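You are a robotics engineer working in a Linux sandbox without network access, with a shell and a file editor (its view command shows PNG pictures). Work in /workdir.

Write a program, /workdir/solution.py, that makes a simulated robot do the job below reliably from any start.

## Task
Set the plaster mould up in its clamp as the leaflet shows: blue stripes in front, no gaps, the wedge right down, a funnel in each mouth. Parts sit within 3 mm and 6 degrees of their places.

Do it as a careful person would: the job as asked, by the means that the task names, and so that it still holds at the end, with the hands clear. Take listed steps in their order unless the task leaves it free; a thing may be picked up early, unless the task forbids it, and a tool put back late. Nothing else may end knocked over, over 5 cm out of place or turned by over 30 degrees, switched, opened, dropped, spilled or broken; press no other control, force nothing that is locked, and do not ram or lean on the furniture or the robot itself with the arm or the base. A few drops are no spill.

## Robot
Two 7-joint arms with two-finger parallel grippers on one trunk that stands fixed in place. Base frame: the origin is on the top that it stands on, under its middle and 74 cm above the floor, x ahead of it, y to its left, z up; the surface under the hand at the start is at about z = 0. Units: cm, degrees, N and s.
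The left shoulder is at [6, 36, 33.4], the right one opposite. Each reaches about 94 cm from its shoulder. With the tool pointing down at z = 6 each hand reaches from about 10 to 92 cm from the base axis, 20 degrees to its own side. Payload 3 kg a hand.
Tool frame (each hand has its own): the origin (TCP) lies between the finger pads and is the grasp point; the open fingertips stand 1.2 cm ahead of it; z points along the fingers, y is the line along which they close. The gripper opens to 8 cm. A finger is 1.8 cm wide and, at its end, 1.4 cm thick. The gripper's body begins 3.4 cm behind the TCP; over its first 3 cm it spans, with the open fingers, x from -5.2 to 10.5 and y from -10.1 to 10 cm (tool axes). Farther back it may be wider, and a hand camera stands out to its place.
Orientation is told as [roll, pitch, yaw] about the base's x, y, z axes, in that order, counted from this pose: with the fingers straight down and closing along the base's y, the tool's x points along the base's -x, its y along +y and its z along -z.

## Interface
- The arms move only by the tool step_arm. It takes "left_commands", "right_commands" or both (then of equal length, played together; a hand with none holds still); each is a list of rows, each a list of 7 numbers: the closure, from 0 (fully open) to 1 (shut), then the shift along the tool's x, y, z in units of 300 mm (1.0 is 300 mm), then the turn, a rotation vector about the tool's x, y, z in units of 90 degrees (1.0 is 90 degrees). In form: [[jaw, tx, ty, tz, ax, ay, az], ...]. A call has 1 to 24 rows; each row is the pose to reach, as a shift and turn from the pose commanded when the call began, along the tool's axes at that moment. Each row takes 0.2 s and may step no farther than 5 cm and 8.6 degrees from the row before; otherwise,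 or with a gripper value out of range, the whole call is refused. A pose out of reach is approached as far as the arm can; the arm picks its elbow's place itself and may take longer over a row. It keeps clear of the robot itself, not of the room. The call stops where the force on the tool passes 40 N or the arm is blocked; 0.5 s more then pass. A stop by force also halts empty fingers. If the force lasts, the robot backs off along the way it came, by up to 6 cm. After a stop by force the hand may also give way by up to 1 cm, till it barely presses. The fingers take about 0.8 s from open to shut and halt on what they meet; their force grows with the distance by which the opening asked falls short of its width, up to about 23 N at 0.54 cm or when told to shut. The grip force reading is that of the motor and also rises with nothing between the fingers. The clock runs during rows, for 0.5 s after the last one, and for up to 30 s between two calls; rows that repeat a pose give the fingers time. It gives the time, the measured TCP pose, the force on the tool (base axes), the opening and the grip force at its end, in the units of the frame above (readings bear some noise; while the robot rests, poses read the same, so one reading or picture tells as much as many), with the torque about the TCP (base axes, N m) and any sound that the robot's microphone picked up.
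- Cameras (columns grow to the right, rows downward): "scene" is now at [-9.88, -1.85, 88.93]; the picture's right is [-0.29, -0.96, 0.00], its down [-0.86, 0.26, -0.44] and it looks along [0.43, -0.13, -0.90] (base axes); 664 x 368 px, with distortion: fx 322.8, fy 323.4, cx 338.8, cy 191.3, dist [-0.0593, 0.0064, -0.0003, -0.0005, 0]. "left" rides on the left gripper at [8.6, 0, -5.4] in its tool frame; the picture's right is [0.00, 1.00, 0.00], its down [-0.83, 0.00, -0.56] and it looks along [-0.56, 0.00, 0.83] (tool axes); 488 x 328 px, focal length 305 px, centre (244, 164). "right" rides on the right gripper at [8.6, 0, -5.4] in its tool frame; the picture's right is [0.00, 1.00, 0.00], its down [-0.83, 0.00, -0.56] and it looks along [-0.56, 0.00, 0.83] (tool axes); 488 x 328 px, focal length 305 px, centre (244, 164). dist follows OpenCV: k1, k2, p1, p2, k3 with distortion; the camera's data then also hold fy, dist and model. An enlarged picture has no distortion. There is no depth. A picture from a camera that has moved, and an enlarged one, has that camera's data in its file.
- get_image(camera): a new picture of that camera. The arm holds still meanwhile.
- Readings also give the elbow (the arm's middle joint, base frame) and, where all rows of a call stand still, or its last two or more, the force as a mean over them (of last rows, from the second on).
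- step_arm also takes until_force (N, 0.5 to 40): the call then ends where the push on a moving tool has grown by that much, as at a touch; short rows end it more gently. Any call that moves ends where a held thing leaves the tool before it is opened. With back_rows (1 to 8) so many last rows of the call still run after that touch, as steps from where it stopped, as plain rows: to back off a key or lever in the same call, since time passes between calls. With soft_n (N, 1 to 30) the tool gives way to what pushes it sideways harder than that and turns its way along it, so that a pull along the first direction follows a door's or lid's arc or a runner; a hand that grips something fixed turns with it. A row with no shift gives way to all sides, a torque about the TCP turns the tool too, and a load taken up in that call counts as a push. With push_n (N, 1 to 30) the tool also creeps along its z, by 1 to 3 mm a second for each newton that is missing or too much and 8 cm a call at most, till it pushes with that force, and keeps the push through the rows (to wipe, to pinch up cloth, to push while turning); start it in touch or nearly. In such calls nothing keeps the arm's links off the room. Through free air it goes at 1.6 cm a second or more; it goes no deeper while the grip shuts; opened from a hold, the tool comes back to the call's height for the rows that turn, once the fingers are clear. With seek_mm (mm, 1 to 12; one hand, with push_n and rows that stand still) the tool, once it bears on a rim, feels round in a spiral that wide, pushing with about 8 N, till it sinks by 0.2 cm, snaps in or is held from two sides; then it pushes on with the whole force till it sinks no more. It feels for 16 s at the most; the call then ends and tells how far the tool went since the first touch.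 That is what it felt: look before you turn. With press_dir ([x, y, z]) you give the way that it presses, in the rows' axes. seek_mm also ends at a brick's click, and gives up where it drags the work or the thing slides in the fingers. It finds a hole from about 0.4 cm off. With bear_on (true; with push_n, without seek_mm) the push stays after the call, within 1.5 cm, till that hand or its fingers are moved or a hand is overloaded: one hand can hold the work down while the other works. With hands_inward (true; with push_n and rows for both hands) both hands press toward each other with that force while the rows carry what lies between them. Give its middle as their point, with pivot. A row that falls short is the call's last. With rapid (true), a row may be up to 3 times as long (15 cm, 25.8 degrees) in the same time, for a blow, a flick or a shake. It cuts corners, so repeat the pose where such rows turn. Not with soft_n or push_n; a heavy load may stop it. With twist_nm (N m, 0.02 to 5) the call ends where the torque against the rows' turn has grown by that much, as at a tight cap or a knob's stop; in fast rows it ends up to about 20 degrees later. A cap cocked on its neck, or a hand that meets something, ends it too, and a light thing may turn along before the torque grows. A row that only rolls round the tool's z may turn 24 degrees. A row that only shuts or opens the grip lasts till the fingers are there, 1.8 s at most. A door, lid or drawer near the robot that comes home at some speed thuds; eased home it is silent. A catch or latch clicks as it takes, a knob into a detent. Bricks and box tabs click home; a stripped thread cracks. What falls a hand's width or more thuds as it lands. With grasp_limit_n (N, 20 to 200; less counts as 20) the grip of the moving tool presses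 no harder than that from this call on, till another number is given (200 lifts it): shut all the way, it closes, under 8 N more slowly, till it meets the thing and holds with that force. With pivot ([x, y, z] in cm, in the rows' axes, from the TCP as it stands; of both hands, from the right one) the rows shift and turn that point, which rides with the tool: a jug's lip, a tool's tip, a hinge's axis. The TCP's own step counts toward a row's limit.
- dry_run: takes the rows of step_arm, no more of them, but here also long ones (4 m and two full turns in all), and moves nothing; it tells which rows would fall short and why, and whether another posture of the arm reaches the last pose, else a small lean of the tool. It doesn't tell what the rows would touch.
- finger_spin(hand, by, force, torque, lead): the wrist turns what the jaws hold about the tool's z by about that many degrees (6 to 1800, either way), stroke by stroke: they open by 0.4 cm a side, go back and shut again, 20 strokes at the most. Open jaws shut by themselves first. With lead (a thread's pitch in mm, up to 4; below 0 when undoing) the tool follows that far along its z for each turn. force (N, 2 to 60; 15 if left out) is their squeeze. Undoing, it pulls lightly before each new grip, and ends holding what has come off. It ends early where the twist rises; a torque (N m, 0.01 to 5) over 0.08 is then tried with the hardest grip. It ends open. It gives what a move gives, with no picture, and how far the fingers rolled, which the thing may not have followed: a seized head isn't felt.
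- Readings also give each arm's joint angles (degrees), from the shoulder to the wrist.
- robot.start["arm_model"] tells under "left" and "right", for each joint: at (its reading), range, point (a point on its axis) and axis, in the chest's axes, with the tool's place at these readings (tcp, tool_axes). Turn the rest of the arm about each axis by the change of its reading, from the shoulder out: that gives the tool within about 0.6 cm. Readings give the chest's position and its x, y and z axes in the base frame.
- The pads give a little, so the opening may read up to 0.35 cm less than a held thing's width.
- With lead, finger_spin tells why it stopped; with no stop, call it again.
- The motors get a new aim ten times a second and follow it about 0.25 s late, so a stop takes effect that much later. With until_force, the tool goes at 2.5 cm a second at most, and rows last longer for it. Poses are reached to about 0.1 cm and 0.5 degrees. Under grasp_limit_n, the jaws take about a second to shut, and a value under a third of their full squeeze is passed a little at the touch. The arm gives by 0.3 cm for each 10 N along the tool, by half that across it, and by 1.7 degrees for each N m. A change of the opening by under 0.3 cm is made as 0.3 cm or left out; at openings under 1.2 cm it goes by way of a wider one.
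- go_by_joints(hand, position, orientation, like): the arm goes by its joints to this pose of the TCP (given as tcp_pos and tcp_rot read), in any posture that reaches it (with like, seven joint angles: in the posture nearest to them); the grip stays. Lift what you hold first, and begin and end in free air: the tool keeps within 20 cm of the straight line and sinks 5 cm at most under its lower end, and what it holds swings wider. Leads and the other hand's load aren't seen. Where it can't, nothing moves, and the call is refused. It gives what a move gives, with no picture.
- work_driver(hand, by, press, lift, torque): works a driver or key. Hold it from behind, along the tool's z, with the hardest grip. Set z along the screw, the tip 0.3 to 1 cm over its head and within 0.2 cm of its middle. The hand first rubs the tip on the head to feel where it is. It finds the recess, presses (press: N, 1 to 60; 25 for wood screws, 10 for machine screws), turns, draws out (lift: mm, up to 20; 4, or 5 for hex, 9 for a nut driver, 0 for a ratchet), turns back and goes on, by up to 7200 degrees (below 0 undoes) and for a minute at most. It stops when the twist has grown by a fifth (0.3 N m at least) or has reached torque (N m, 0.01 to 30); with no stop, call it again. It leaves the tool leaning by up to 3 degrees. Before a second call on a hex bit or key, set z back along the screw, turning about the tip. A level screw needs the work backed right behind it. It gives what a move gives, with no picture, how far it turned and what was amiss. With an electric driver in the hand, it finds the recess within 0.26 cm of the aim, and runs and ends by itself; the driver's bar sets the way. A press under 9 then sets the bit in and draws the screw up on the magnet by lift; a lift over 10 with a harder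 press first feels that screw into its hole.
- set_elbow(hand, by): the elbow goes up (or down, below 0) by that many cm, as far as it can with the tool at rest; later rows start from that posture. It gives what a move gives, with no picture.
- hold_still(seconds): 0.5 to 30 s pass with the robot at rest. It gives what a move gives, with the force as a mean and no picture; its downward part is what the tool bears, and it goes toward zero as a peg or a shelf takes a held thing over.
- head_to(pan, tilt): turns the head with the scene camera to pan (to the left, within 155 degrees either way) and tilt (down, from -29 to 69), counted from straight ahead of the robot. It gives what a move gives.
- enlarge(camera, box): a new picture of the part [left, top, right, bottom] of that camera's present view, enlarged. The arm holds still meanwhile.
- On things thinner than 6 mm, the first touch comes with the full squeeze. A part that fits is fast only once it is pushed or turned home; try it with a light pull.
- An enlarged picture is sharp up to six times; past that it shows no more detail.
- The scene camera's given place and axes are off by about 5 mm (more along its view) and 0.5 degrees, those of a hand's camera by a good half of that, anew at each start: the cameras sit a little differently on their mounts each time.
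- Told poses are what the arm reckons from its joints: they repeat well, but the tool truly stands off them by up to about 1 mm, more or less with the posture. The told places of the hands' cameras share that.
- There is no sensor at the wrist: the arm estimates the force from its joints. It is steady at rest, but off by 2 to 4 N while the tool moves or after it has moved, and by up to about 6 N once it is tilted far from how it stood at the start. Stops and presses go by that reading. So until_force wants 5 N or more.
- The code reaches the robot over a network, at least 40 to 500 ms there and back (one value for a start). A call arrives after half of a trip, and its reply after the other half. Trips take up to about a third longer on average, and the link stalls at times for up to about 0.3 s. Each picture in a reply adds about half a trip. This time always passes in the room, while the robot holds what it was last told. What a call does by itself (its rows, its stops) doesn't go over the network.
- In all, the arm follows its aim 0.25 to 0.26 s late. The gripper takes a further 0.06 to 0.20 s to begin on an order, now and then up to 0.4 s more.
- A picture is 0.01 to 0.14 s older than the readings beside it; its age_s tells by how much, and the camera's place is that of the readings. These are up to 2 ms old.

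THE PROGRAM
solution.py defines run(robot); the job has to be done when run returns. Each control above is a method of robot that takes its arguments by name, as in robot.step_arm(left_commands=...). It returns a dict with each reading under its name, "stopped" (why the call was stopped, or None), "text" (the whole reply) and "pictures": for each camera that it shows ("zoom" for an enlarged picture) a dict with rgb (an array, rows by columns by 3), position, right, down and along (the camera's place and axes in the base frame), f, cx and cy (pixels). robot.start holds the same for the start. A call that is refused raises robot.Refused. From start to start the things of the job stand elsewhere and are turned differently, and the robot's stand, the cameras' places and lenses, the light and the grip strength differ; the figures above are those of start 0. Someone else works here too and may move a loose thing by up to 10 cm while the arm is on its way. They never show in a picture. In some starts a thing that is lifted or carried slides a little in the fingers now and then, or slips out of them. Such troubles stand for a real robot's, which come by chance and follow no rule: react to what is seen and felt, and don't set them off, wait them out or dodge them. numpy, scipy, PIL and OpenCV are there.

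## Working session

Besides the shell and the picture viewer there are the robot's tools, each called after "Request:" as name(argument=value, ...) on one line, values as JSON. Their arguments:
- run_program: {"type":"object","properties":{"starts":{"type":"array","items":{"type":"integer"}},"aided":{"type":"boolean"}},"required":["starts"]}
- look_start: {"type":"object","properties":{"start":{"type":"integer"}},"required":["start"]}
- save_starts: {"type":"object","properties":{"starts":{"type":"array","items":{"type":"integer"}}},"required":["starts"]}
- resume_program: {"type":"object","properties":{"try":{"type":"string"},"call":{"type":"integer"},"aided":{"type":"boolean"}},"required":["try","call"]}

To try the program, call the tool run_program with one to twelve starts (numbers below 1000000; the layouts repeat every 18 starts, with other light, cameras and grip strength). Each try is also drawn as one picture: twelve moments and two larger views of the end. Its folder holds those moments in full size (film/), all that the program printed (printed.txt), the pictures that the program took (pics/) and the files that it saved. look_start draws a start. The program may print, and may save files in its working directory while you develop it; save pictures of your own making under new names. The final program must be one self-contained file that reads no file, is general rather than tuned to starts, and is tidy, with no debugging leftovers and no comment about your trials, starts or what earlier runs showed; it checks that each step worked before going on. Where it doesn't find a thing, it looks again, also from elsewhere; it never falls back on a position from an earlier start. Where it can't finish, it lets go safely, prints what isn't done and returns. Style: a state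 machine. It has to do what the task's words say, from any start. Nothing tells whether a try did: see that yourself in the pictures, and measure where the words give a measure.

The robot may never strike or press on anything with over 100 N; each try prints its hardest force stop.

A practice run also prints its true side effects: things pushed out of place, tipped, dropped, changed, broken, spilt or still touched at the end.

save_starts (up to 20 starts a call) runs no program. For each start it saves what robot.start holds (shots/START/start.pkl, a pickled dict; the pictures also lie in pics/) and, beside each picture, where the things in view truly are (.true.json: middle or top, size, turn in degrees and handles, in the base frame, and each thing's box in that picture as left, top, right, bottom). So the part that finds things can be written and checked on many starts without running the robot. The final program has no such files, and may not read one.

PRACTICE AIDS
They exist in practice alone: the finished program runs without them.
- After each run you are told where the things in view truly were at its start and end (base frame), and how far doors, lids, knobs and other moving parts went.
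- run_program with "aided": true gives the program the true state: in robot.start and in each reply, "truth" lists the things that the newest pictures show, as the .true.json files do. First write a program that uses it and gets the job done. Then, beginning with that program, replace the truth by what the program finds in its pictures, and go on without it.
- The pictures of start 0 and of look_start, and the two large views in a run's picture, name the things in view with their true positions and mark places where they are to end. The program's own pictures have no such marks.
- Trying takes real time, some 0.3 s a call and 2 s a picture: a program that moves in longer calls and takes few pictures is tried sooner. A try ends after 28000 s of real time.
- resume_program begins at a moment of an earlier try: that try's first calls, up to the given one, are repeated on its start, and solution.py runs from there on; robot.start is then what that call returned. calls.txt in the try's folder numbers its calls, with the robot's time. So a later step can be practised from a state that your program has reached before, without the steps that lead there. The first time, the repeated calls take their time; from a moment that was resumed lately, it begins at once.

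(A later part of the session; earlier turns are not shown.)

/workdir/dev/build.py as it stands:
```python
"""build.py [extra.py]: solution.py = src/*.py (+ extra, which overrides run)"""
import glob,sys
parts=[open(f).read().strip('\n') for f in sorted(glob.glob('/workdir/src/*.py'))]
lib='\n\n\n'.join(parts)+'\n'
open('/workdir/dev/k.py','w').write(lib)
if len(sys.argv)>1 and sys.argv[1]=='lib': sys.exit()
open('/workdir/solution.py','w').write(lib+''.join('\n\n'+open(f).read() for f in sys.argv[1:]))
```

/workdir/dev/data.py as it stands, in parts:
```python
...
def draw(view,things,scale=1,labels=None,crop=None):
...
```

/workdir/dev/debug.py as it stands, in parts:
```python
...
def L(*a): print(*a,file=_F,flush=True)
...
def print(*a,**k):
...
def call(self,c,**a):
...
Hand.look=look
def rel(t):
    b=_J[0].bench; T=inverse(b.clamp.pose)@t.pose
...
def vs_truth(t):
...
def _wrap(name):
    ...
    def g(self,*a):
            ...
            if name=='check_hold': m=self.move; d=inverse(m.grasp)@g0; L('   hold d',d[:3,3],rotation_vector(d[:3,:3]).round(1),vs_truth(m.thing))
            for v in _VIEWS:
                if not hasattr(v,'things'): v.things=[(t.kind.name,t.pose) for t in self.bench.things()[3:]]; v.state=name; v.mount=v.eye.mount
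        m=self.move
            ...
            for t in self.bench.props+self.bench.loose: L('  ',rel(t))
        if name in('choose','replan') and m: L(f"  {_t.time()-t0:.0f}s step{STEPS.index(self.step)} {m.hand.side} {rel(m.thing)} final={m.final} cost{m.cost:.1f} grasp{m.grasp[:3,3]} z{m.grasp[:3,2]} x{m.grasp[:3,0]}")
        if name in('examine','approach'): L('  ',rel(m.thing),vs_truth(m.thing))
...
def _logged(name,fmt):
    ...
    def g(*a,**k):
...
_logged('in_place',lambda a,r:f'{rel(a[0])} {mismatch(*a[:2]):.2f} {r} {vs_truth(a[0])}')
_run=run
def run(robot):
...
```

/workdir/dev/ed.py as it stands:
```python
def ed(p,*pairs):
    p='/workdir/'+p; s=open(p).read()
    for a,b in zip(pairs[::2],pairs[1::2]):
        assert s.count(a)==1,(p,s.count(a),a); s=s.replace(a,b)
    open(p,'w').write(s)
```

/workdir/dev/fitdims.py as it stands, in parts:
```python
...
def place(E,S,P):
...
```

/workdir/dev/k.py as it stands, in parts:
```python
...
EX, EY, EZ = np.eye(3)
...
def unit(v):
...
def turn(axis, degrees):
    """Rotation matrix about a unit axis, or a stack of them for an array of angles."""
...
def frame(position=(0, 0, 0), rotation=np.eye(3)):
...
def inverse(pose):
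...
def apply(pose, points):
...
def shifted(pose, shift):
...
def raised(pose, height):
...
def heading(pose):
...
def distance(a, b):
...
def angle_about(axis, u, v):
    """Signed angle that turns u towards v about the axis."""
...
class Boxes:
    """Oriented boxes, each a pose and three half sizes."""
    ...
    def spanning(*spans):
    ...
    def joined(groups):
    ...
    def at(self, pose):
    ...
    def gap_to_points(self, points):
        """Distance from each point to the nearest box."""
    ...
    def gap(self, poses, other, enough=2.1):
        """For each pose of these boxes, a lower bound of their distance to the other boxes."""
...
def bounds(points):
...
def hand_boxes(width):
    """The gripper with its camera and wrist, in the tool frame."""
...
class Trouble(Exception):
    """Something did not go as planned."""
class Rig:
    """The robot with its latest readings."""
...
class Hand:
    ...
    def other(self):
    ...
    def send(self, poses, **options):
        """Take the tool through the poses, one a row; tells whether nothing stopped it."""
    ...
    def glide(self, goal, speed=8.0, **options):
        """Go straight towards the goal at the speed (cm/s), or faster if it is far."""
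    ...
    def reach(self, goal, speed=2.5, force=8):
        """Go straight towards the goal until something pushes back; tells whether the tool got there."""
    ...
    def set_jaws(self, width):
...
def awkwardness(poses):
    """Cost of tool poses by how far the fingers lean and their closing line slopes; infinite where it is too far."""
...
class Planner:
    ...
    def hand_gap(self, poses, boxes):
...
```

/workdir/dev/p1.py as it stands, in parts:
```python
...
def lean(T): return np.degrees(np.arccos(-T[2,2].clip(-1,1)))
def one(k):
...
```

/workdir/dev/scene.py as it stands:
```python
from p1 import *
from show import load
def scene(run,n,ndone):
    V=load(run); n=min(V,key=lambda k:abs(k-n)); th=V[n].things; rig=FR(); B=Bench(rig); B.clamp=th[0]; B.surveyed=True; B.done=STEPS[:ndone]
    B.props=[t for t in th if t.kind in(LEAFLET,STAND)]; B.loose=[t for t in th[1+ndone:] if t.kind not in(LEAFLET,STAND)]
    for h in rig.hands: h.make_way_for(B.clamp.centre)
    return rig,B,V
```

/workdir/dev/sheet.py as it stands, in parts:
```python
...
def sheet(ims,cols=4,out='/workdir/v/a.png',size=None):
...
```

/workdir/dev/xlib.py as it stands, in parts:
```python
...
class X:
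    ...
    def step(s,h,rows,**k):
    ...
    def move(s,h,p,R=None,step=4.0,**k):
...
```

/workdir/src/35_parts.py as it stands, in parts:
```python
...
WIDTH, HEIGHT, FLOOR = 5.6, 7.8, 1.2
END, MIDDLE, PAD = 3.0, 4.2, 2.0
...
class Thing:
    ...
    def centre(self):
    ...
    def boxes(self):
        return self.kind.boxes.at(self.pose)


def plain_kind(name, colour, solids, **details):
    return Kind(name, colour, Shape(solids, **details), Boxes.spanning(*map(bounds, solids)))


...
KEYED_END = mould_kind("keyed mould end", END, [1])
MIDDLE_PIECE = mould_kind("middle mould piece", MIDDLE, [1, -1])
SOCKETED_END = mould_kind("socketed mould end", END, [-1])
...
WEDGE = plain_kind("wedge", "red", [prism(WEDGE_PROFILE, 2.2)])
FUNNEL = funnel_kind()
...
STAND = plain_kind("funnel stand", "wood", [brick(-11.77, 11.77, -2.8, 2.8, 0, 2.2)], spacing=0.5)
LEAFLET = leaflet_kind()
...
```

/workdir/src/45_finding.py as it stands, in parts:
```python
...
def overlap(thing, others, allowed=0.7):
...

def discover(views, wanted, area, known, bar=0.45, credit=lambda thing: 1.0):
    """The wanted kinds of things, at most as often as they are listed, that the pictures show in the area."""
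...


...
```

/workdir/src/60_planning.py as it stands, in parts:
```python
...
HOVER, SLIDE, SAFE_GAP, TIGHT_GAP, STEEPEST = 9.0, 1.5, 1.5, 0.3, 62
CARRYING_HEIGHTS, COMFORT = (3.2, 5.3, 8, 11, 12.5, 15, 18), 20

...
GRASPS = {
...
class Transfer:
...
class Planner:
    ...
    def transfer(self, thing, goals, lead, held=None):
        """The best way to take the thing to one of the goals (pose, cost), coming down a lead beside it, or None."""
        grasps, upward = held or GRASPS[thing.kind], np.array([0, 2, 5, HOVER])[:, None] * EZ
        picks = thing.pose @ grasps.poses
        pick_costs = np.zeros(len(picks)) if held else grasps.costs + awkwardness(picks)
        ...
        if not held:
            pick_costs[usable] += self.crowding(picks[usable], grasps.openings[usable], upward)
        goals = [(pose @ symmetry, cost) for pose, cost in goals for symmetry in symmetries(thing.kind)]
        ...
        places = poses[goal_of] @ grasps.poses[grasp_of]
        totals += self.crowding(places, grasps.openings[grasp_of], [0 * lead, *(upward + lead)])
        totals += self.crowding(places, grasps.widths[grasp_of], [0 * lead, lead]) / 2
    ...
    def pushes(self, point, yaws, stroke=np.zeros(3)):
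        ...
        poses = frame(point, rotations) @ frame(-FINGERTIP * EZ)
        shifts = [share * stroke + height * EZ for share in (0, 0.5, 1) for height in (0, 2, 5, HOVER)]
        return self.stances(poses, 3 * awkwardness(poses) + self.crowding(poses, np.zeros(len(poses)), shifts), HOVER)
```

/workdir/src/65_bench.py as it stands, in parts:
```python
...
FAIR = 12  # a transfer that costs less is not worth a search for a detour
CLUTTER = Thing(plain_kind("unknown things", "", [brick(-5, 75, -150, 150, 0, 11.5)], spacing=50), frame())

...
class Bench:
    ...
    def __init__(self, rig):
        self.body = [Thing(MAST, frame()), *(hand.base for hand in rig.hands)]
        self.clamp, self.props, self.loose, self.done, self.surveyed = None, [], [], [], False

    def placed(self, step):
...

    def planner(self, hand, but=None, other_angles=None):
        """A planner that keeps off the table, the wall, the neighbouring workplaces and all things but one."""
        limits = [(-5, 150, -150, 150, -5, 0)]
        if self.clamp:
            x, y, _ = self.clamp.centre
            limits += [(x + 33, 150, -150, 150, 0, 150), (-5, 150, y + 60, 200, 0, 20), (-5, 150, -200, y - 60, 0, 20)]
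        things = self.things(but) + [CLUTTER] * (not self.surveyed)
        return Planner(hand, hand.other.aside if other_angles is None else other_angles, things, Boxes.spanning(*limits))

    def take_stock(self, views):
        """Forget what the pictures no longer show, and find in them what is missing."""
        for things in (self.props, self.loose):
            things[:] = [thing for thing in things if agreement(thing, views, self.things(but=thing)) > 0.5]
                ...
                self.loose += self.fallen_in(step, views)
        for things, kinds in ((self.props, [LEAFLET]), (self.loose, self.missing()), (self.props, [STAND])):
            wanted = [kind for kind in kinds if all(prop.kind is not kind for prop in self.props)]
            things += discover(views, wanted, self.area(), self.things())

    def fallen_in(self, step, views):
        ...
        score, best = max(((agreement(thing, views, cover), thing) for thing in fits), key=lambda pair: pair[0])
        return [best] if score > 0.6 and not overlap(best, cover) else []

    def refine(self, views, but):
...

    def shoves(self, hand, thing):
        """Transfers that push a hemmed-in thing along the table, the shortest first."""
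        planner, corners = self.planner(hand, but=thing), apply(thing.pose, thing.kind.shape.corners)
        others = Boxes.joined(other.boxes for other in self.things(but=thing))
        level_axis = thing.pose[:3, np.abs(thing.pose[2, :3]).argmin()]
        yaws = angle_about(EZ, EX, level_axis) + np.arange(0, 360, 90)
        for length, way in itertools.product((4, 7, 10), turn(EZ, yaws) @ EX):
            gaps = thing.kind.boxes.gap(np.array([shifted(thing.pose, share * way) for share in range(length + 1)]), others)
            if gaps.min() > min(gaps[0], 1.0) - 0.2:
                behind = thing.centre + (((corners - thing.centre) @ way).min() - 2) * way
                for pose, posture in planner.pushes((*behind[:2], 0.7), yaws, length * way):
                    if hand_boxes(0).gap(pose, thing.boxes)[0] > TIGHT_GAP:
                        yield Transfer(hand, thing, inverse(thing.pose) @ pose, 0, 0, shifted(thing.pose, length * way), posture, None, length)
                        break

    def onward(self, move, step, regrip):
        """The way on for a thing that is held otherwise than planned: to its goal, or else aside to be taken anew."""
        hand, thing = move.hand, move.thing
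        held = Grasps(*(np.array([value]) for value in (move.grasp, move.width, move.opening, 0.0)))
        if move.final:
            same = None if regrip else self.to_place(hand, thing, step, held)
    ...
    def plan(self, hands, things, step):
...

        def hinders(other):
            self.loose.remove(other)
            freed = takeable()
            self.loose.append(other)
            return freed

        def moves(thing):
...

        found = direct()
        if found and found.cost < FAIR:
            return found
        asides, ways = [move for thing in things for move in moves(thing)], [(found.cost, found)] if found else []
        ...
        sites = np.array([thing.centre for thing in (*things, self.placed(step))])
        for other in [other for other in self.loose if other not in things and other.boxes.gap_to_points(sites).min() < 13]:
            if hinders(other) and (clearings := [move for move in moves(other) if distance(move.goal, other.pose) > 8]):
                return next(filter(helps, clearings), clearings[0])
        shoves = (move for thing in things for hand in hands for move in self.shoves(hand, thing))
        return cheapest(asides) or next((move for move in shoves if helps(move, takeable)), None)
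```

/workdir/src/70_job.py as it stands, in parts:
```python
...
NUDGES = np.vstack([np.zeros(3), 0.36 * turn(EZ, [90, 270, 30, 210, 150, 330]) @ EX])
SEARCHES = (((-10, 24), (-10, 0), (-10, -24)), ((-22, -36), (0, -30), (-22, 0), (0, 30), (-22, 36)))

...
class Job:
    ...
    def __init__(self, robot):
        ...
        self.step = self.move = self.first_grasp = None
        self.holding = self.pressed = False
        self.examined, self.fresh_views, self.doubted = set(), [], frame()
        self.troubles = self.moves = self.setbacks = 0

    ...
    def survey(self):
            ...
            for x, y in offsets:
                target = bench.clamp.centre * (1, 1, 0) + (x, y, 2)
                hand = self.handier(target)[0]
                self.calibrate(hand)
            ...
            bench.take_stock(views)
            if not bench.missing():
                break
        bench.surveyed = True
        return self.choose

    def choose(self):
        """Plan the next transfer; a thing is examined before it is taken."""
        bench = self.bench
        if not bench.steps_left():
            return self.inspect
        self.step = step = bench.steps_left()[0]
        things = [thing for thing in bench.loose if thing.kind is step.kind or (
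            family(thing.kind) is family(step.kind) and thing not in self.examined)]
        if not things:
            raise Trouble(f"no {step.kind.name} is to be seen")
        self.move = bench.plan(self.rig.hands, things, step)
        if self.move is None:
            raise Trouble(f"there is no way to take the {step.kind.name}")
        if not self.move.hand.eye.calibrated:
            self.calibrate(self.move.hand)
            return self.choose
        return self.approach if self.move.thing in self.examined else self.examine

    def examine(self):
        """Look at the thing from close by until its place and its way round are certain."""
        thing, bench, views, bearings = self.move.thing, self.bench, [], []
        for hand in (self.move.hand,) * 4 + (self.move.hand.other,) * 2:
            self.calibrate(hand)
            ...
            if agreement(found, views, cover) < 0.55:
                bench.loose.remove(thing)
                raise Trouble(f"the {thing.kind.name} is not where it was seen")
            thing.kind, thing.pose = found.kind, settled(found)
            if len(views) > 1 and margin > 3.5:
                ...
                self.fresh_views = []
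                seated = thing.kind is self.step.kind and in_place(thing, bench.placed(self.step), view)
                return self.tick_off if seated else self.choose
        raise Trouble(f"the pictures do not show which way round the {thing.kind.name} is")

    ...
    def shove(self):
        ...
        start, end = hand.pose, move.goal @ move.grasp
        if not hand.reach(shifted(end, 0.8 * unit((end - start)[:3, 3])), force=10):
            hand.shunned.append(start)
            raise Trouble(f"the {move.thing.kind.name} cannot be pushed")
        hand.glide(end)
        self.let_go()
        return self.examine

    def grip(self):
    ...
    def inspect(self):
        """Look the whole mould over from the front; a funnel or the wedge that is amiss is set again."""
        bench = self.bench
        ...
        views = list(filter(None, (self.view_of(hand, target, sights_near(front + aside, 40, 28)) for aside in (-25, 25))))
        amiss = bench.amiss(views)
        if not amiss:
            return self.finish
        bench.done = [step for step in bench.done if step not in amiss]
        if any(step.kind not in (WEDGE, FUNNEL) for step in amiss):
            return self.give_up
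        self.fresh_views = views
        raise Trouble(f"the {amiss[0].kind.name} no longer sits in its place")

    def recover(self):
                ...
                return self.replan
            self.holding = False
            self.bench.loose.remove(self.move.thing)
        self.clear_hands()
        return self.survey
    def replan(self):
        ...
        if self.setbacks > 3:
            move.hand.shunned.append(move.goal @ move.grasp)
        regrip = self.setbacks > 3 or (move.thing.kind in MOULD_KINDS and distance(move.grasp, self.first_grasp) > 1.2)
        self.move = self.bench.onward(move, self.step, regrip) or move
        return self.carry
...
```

View /workdir/v/a.png

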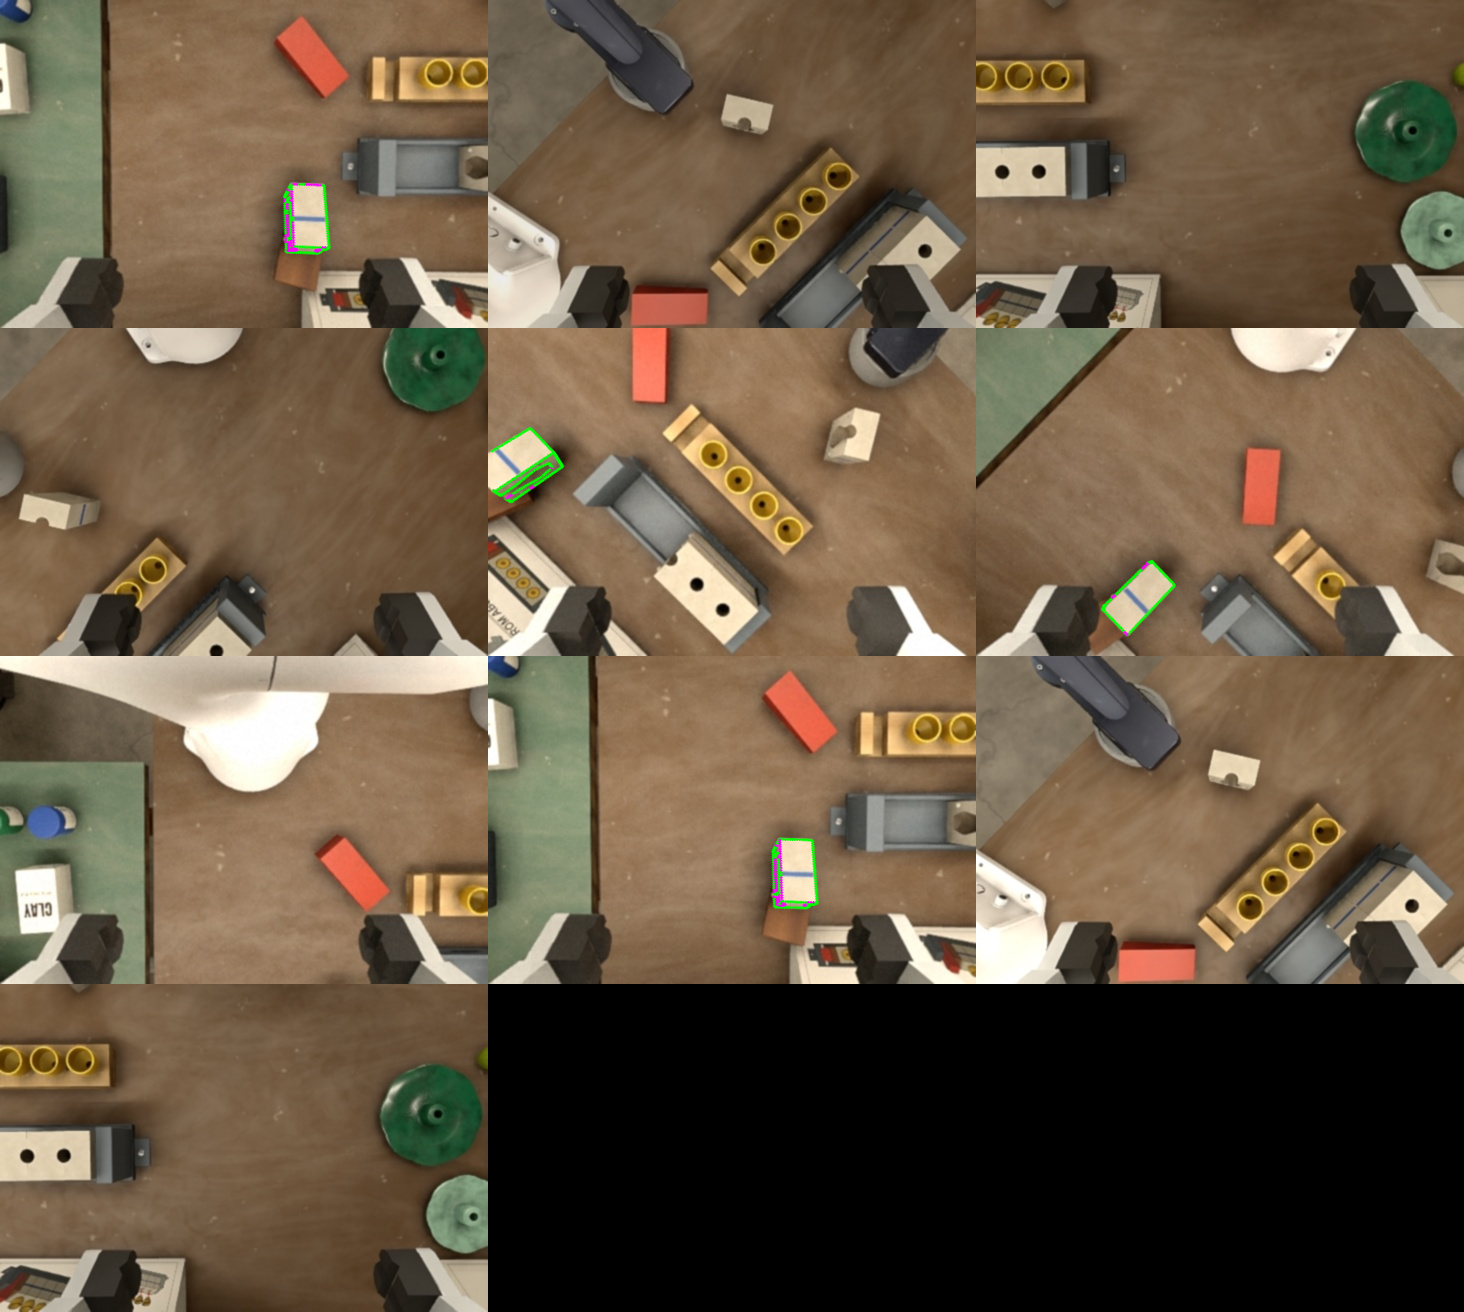

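```bash
cd /workdir/dev && cat > /tmp/e.py <<'E'
import sys; sys.path.insert(0,'/workdir/dev')
from ed import ed
s=open('/workdir/src/65_bench.py').read()
a=s.index('    def shoves(self'); b=s.index('    def onward(')
ed('src/65_bench.py',
'''        self.clamp, self.props, self.loose, self.done, self.surveyed = None, [], [], [], False
''','''        self.clamp, self.surveyed = None, False
        self.props, self.loose, self.done, self.dismissed = [], [], [], []
''',
'''    def planner(self, hand, but=None, other_angles=None):
        """A planner that keeps off the table, the wall, the neighbouring workplaces and all things but one."""
        limits = [(-5, 150, -150, 150, -5, 0)]
        if self.clamp:
            x, y, _ = self.clamp.centre
            limits += [(x + 33, 150, -150, 150, 0, 150), (-5, 150, y + 60, 200, 0, 20), (-5, 150, -200, y - 60, 0, 20)]
        things = self.things(but) + [CLUTTER] * (not self.surveyed)
        return Planner(hand, hand.other.aside if other_angles is None else other_angles, things, Boxes.spanning(*limits))

    def take_stock(self, views):
        """Forget what the pictures no longer show, and find in them what is missing."""
''','''    def fences(self):
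        """The spans of the wall and of the neighbouring workplaces."""
        x, y, _ = self.clamp.centre if self.clamp else (100, 0, 0)
        return [(x + 33, 150, -150, 150, 0, 150), (-5, 150, y + 60, 200, 0, 20), (-5, 150, -200, y - 60, 0, 20)][:3 if self.clamp else 0]

    def planner(self, hand, but=None, other_angles=None):
        """A planner that keeps off the table, the fences and all things but one."""
        things, limits = self.things(but) + [CLUTTER] * (not self.surveyed), Boxes.spanning(TABLE_TOP, *self.fences())
        return Planner(hand, hand.other.aside if other_angles is None else other_angles, things, limits)

    def intruders(self, step):
        """The loose things in or on the clamp, first the one nearest to the step's place."""
        channel = CHANNEL.at(self.clamp.pose)
        inside = [thing for thing in self.loose if thing.kind.boxes.gap(thing.pose, channel)[0] < 0]
        return sorted(inside, key=lambda thing: np.linalg.norm(thing.centre - self.placed(step).centre))

    def doubt(self, step):
        """Count the step's part as loose again, so that it is examined."""
        self.done.remove(step)
        self.loose.append(self.placed(step))

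    def dismiss(self, thing):
        self.loose.remove(thing)
        self.dismissed.append(thing)

    def credit(self, thing):
        """How far to trust a find: less each time that a close look has not borne out the same."""
        return 0.75 ** sum(np.abs(thing.extent - other.extent).max() < 1 for other in self.dismissed)

    def take_stock(self, views):
        """Forget what the pictures no longer show, and add the missing things that they show clearly."""
''',
'''        for things, kinds in ((self.props, [LEAFLET]), (self.loose, self.missing()), (self.props, [STAND])):
            wanted = [kind for kind in kinds if all(prop.kind is not kind for prop in self.props)]
            things += discover(views, wanted, self.area(), self.things())
''','''        for things, kinds, bar in ((self.props, [LEAFLET], FAINT), (self.loose, self.missing(), CLEARLY), (self.props, [STAND], FAINT)):
            wanted = [kind for kind in kinds if all(prop.kind is not kind for prop in self.props)]
            things += discover(views, wanted, self.area(), self.things(), bar, self.credit)

    def hunt(self, views):
        """Add the missing things that lie askew or are only faintly seen."""
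        for kind in self.missing():
            self.loose += tumbled(views, kind, self.area(), self.things(), self.credit)
        self.loose += discover(views, self.missing(), self.area(), self.things(), FAINT, self.credit)
''',
'''        return [best] if score > 0.6 and not overlap(best, cover) else []
''','''        return [best] if score > 0.6 and not overlap(best, self.loose) else []
''',
s[a:b],'''    def shoves(self, hand, thing):
        """Transfers that push a hemmed-in thing along the table, first those that win most room on the shortest way."""
        planner, corners = self.planner(hand, but=thing), apply(thing.pose, thing.kind.shape.corners)
        others = Boxes.joined([Boxes.spanning(*self.fences()), *(other.boxes for other in self.things(but=thing))])
        own_yaw = angle_about(EZ, EX, thing.pose[:3, np.abs(thing.pose[2, :3]).argmin()])
        yaws = np.r_[own_yaw + np.arange(0, 360, 90), heading(self.clamp.pose) + np.arange(0, 360, 45)]
        strokes = np.concatenate([length * turn(EZ, yaws) @ EX for length in (4, 8, 13)])
        costs = np.linalg.norm(strokes, axis=1) / 4 + np.maximum(0, 12 - others.gap_to_points(thing.centre + strokes))
        for i, height in itertools.product(np.argsort(costs, kind="stable"), (0.7, 2.7)):
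            stroke, way = strokes[i], unit(strokes[i])
            gaps = thing.kind.boxes.gap(shifted(thing.pose, np.linspace(0, 1, 12)[:, None] * stroke), others)
            if gaps.min() > min(gaps[0], 1.0) - 0.4 and corners[:, 2].max() > height + 0.7:
                behind = thing.centre + (((corners - thing.centre) @ way).min() - 2) * way
                for pose, posture in planner.pushes((*behind[:2], height), yaws, stroke + way):
                    if hand_boxes(0).gap(shifted(pose, UPWARD), thing.boxes).min() > TIGHT_GAP:
                        yield Transfer(hand, thing, inverse(thing.pose) @ pose, goal=shifted(thing.pose, stroke),
                                       above_thing=posture, cost=costs[i])
                        break

''',
'''        found = direct()
        if found and found.cost < FAIR:
''','''        def shoves(things):
            found = (move for thing in things for hand in hands for move in itertools.islice(self.shoves(hand, thing), 3))
            return sorted(found, key=lambda move: move.cost)

        for intruder in self.intruders(step)[:1]:
            if intruder not in things:
                return cheapest(moves(intruder)) or cheapest(shoves([intruder]))
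            things = [intruder]
        found = direct()
        if found and found.cost < FAIR:
''',
'''        shoves = (move for thing in things for hand in hands for move in self.shoves(hand, thing))
        return cheapest(asides) or next((move for move in shoves if helps(move, takeable)), None)
''','''        if asides:
            return cheapest(asides)
        pushes = shoves(things)
        return next((move for move in pushes if helps(move, takeable)), cheapest(pushes))
''',
'''CLUTTER = Thing(''','''CLEARLY, FAINT = 0.55, 0.45  # how well pictures must agree with a find
TABLE_TOP, CHANNEL = (-5, 150, -150, 150, -5, 0), Boxes.spanning((0, MOULD + PAD + 1.5, -2.7, 2.7, FLOOR, 20))
CLUTTER = Thing(''',
'''        x, y, _ = self.clamp.centre if self.clamp else (100, 0, 0)
        return [(x + 33, 150, -150, 150, 0, 150), (-5, 150, y + 60, 200, 0, 20), (-5, 150, -200, y - 60, 0, 20)][:3 if self.clamp else 0]
''','''        if not self.clamp:
            return []
        x, y, _ = self.clamp.centre
        return [(x + 33, 150, -150, 150, 0, 150), (-5, 150, y + 60, 200, 0, 20), (-5, 150, -200, y - 60, 0, 20)]
''')
ed('src/35_parts.py','''        return self.kind.boxes.at(self.pose)
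''','''        return self.kind.boxes.at(self.pose)

    @property
    def extent(self):
        return bounds(apply(self.pose, self.kind.shape.corners))
''')
ed('src/60_planning.py','''CARRYING_HEIGHTS, COMFORT =''','''UPWARD = np.array([0, 2, 5, HOVER])[:, None] * EZ
CARRYING_HEIGHTS, COMFORT =''',
'''        grasps, upward = held or GRASPS[thing.kind], np.array([0, 2, 5, HOVER])[:, None] * EZ
''','''        grasps = held or GRASPS[thing.kind]
''','grasps.openings[usable], upward)','grasps.openings[usable], UPWARD)','*(upward + lead)]','*(UPWARD + lead)]',
'''        shifts = [share * stroke + height * EZ for share in (0, 0.5, 1) for height in (0, 2, 5, HOVER)]
''','''        shifts = np.concatenate([share * stroke + UPWARD for share in (0, 0.5, 1)])
''')
ed('src/45_finding.py','known, bar=0.45, credit=lambda thing: 1.0):','known, bar=0.45, credit=lambda thing: 1):')
ed('src/70_job.py',
'''((-22, -36), (0, -30), (-22, 0), (0, 30), (-22, 36)))''','''((-22, 36), (0, 30), (6, 10), (-22, 0), (6, -10), (0, -30), (-22, -36)))''',
'''        self.holding = self.pressed = False
        self.examined, self.fresh_views, self.doubted = set(), [], frame()
''','''        self.holding = self.pressed = self.shaken = False
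        self.examined, self.rechecked, self.fresh_views, self.doubted = set(), set(), [], frame()
''',
'''                target = bench.clamp.centre * (1, 1, 0) + (x, y, 2)
''','''                target = bench.clamp.centre * (1, 1, 0) + (x, y, 2) + min(4, self.troubles) * turn(EZ, 100 * self.troubles) @ EX
''',
'''            if not bench.missing():
                break
        bench.surveyed = True
''','''            if not bench.missing():
                break
        bench.hunt(views)
        bench.surveyed = True
''',
'''        bench = self.bench
        if not bench.steps_left():
            return self.inspect
        self.step = step = bench.steps_left()[0]
''','''        bench = self.bench
        if self.shaken and bench.done and bench.done[-1].kind is not FUNNEL:
            bench.doubt(bench.done[-1])
        self.shaken = False
        if not bench.steps_left():
            return self.inspect
        self.step = step = bench.steps_left()[0]
        for intruder in bench.intruders(step)[:1]:
            if intruder not in self.examined:
                return self.look_at(intruder)
''',
'''        if self.move is None:
            raise Trouble(f"there is no way to take the {step.kind.name}")
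''','''        if self.move is None:
            for thing in set(things) - self.examined:
                return self.look_at(thing)
            for hand in self.rig.hands:
                hand.shunned.clear()
            self.examined.clear()
            raise Trouble(f"there is no way to take the {step.kind.name}")
''',
'''    def examine(self):
        """Look at the thing from close by until its place and its way round are certain."""
        thing, bench, views, bearings = self.move.thing, self.bench, [], []
''','''    def look_at(self, thing):
        self.move = Transfer(self.handier(thing.centre)[0], thing)
        return self.examine

    def examine(self):
        """Look at the thing from close by until its place and its way round are certain."""
        thing, bench, views = self.move.thing, self.bench, []
''',
'''                bench.loose.remove(thing)
                raise Trouble(f"the {thing.kind.name} is not where it was seen")
''','''                bench.dismiss(thing)
                raise Trouble(f"the {thing.kind.name} is not where it was seen")
''',
'''                seated = thing.kind is self.step.kind and in_place(thing, bench.placed(self.step), view)
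                return self.tick_off if seated else self.choose
        raise Trouble(''','''                if thing.kind is not self.step.kind or thing not in bench.intruders(self.step):
                    return self.choose
                bench.align_assembly(views)
                return self.tick_off if in_place(thing, bench.placed(self.step), view) else self.choose
        bench.dismiss(thing)
        raise Trouble(''',
'''        hand.glide(end)
        self.let_go()
        return self.examine
''','''        hand.glide(shifted(end, -0.5 * way))
        self.let_go()
        self.bench.loose.remove(move.thing)
        return self.survey
''',
'''        if not hand.reach(shifted(end, 0.8 * unit((end - start)[:3, 3])), force=10):
''','''        way = unit((end - start)[:3, 3])
        if not hand.reach(shifted(end, way), force=10):
''',
'''        """Look the whole mould over from the front; a funnel or the wedge that is amiss is set again."""''',
'''        """Look the whole mould over from the front; a funnel or the wedge that seems amiss is examined anew."""''',
'''        amiss = bench.amiss(views)
        if not amiss:
            return self.finish
        bench.done = [step for step in bench.done if step not in amiss]
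        if any(step.kind not in (WEDGE, FUNNEL) for step in amiss):
            return self.give_up
        self.fresh_views = views
        raise Trouble(f"the {amiss[0].kind.name} no longer sits in its place")
''','''        for step in bench.amiss(views):
            if step not in self.rechecked:
                self.rechecked.add(step)
                bench.doubt(step)
                return self.choose if step.kind in (WEDGE, FUNNEL) else self.give_up
        return self.finish
''',
'''            self.holding = False
            self.bench.loose.remove(self.move.thing)
''','''            self.holding, self.shaken = False, True
            self.bench.loose.remove(self.move.thing)
''',
'''            move.hand.shunned.append(move.goal @ move.grasp)
''','''            move.hand.shunned.append(move.goal @ move.grasp)
            self.shaken = True
''')
ed('dev/debug.py','''def rel(t):''','''_over=Rig.overview
def overview(self,pan):
    v=_over(self,pan); import copy; c=copy.copy(v); c.n=_N[0]; c.image=cv2.imencode('.jpg',v.image[:,:,::-1].clip(0,255).astype('uint8'),[1,92])[1]; _VIEWS.append(c); c.truth=_TR[0]; return v
Rig.overview=overview
def rel(t):''',
'''            for v in _VIEWS:
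                if not hasattr(v,'things'):''','''            for v in _VIEWS if not(name=='calibrate' and was) else ():
                if not hasattr(v,'things'):''',
'''if name in('choose','replan') and m: L(''','''if name in('choose','replan') and m and m.grasp is not None: L(''',
'''final={m.final} cost''','''{'final' if m.final else 'aside' if m.width else 'SHOVE'}{m.goal[:2,3].round()} cost''',
'''_run=run''','''_logged('tumbled',lambda a,r:f'{a[1].name} {[rel(t)+vs_truth(t) for t in r]}')
_run=run''')
open('/workdir/dev/drops.py','w').write('''
_trace=Hand.trace; _D={}
def trace(self,poses):
    if not _D:
        _D['dice']=np.random.default_rng(int(self.rig.robot.start['pictures']['scene']['rgb'].astype(int).sum())); _D['n']=0
        _D['at']=set(_D['dice'].choice([0,1,2,3,4,5,6,7,1,2,3,4,5,6,8,9,10,11,12],3,replace=False).tolist())
    _D['n']+=1
    if _D['n']-1 not in _D['at']: return _trace(self,poses)
    k=int(_D['dice'].uniform(.1,1)*len(poses))+1
    if not _trace(self,poses[:k]): return False
    m=_J[0].move; T=self.pose@inverse(m.grasp); L('  DROP',rel(Thing(m.thing.kind,T)))
    rest=np.concatenate([poses[k:k+4],poses[min(k+3,len(poses)-1)][None]]); self.closure=float(np.clip(1-(m.width+1.2)/8,0,1)); self.send(rest)
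    self.rig.call('hold_still',seconds=1.0); self.reach(raised(self.pose,6)); self.set_jaws(0)
    return False
Hand.trace=trace
''')
E
python3 /tmp/e.py && python3 build.py dev/debug.py dev/drops.py 2>&1 | tail -1; cd .. && python3 dev/build.py dev/debug.py dev/drops.py && cd dev && cat > s4.py <<'E'
from scene import *
from s3 import *
def go(run,n0,n1,ndone,kind,drop,kind2=None):
    rig,B,V=scene(run,n1,ndone); B.loose=[t for t in B.loose if not drop(t)]
    views=[V[n] for n in V if n0<n<=n1]
    t=tumbled(views,kind,B.area(),B.things(),B.credit)[0]; t.kind=kind2 or kind; B.loose.append(t); t0=time.time()
    m=B.plan(rig.hands,[t],STEPS[ndone]); print(run,m and (m.hand.side,m.thing.kind.name,m.final,m.width,round(m.cost,1),m.thing.centre.round(),m.goal[:3,3].round(),lean(m.thing.pose@m.grasp)),f'{time.time()-t0:.0f}s')
go('022_start21',310,335,4,KEYED_END,lambda t:t.kind in ENDS,SOCKETED_END)
go('021_start21',203,231,2,MIDDLE_PIECE,lambda t:t.kind is MIDDLE_PIECE)
go('021_start12',533,583,3,MIDDLE_PIECE,lambda t:False)
E
python3 s4.py
```

```text
FileNotFoundError: [Errno 2] No such file or directory: 'dev/debug.py'
022_start21 ('right', 'socketed mould end', False, np.float64(5.6), np.float64(8.5), array([38.,  8.,  2.]), array([28., 21.,  0.]), np.float64(46.35003689889722)) 12s
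021_start21 None 6s
021_start12 ('right', 'middle mould piece', False, np.float64(4.2), np.float64(5.2), array([ 47., -23.,   4.]), array([26., 27.,  0.]), np.float64(30.416378366402007)) 10s
```

```bash
cd /workdir/dev && cat > /tmp/e.py <<'E'
import sys; sys.path.insert(0,'/workdir/dev')
from ed import ed
ed('src/65_bench.py',
'''        def hinders(other):
            self.loose.remove(other)
            freed = takeable()
            self.loose.append(other)
            return freed
''','''        def hinder(*others):
            loose, self.loose = self.loose, [thing for thing in self.loose if thing not in others]
            freed, self.loose = takeable(), loose
            return freed
''',
'''        for other in [other for other in self.loose if other not in things and other.boxes.gap_to_points(sites).min() < 13]:
            if hinders(other) and (clearings := [move for move in moves(other) if distance(move.goal, other.pose) > 8]):
                return next(filter(helps, clearings), clearings[0])
''','''        gaps = {other: other.boxes.gap_to_points(sites).min() for other in self.loose if other not in things}
        near = sorted((other for other in gaps if gaps[other] < 13), key=gaps.get)
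        for other in itertools.chain(filter(hinder, near), near) if near and hinder(*near) else ():
            if clearings := [move for move in moves(other) if all(distance(move.goal, thing.pose) > 11 for thing in (other, *things))]:
                return next(filter(helps, clearings), clearings[0])
''')
E
python3 /tmp/e.py; python3 build.py lib; cat > s4.py <<'E'
from scene import *
def go(run,n0,n1,ndone,kind,drop,kind2=None):
    rig,B,V=scene(run,n1,ndone); B.loose=[t for t in B.loose if not drop(t)]
    views=[V[n] for n in V if n0<n<=n1]
    t=tumbled(views,kind,B.area(),B.things(),B.credit)[0]; t.kind=kind2 or kind; B.loose.append(t)
    for h in rig.hands:
        t0=time.time(); print([(m.goal[:3,3].round(),round(m.cost,1)) for m in itertools.islice(B.shoves(h,t),3)],time.time()-t0)
    for i in range(5):
        t0=time.time(); m=B.plan(rig.hands,[t],STEPS[ndone]); print(run,m and (m.hand.side,m.thing.kind.name,m.final,m.width,round(m.cost,1),m.thing.centre.round(),m.goal[:3,3].round(),lean(m.thing.pose@m.grasp)),f'{time.time()-t0:.0f}s')
        if not m or m.final: break
        m.thing.pose=m.goal
go('021_start21',203,231,2,MIDDLE_PIECE,lambda t:t.kind is MIDDLE_PIECE)
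E
python3 s4.py | sed 's/np.float64//g; s/array//g'
```

```text
[] 1.1885933876037598
[] 1.2190916538238525
021_start21 None 3s
```

```bash
cd /workdir/dev && cat > s5.py <<'E'
from scene import *
rig,B,V=scene('021_start21',231,2); B.loose=[t for t in B.loose if t.kind is not MIDDLE_PIECE]
views=[V[n] for n in V if 203<n<=231]
t=tumbled(views,MIDDLE_PIECE,B.area(),B.things(),B.credit)[0]; B.loose.append(t)
print([(x.kind.name[:4],x.centre.round(1)) for x in B.things()[3:]]); print(t.extent.T)
h=rig.hands[0]
for name,keep in (('all',B.loose),('alone',[t])):
    B.loose=keep; P=B.planner(h,but=t); g=GRASPS[t.kind]; picks=t.pose@g.poses; c=g.costs+awkwardness(picks); u=np.flatnonzero(np.isfinite(c))
    for op in (7.6,7,6.6):
        gp=np.min([P.hand_gap(shifted(picks[u],s),hand_boxes(op)) for s in UPWARD],0); i=gp.argmax(); print(name,op,len(u),gp.max().round(2),g.poses[u[i]][:3,3],g.widths[u[i]],lean(picks[u[i]]))
others=Boxes.joined(o.boxes for o in B.things(but=t))
for w in (EY,-EY): print(t.kind.boxes.gap(shifted(t.pose,np.linspace(0,13,12)[:,None]*w),others).round(1))
sheet([draw(v,[t]) for v in views[:2]],2)
E
python3 s5.py | sed 's/np.float64//g; s/array//g'
```

```text
[('clam', ([ 39.4, -11. ,   3.9])), ('keye', ([39.4, -0.8,  5.2])), ('midd', ([39.4, -4.4,  5.2])), ('leaf', ([62.3, -5.7, 12.9])), ('funn', ([ 27.5, -11.7,   1.1])), ('pres', ([49.6, -6.4,  3.5])), ('sock', ([40.8,  9.7,  4. ])), ('funn', ([27.4, -7. ,  2.9])), ('wedg', ([ 27.5, -21.1,   5.7])), ('funn', ([ 27.3, -11.4,   2.9])), ('funn', ([ 27.9, -15.9,   2.9])), ('funn', ([23.2,  5.6,  2.9])), ('midd', ([ 33. , -12.7,   2.9]))]
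[[ 29.53 -16.66  -0.22]
 [ 36.51  -8.7    5.97]]
all 7.6 426 -1.61 [1.  0.  2.1] 5.6 23.445130529570168
all 7 426 -1.49 [1.  0.  2.1] 5.6 23.445130529570168
all 6.6 426 -1.41 [1.  0.  2.1] 5.6 23.445130529570168
alone 7.6 426 -1.6 [1.  0.  1.2] 5.6 23.445130529570168
alone 7 426 -1.48 [1.  0.  1.2] 5.6 23.445130529570168
alone 6.6 426 -1.4 [1.  0.  1.2] 5.6 23.445130529570168
[-0.3 -0.3 -0.3 -0.3 -0.3 -0.3 -0.3 -0.3 -0.3 -0.5 -0.5 -0.4]
[-0.3 -0.3 -0.3 -0.3 -0.3 -0.3 -0.4 -0.4 -0.4 -0.4 -0.5 -0.5]
```

View /workdir/v/a.png

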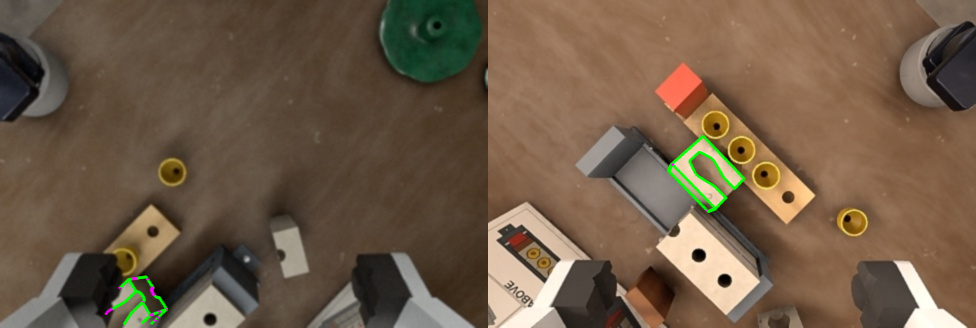

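```bash
cd /workdir && python3 dev/build.py dev/debug.py dev/drops.py
```

```text
(no output)
```

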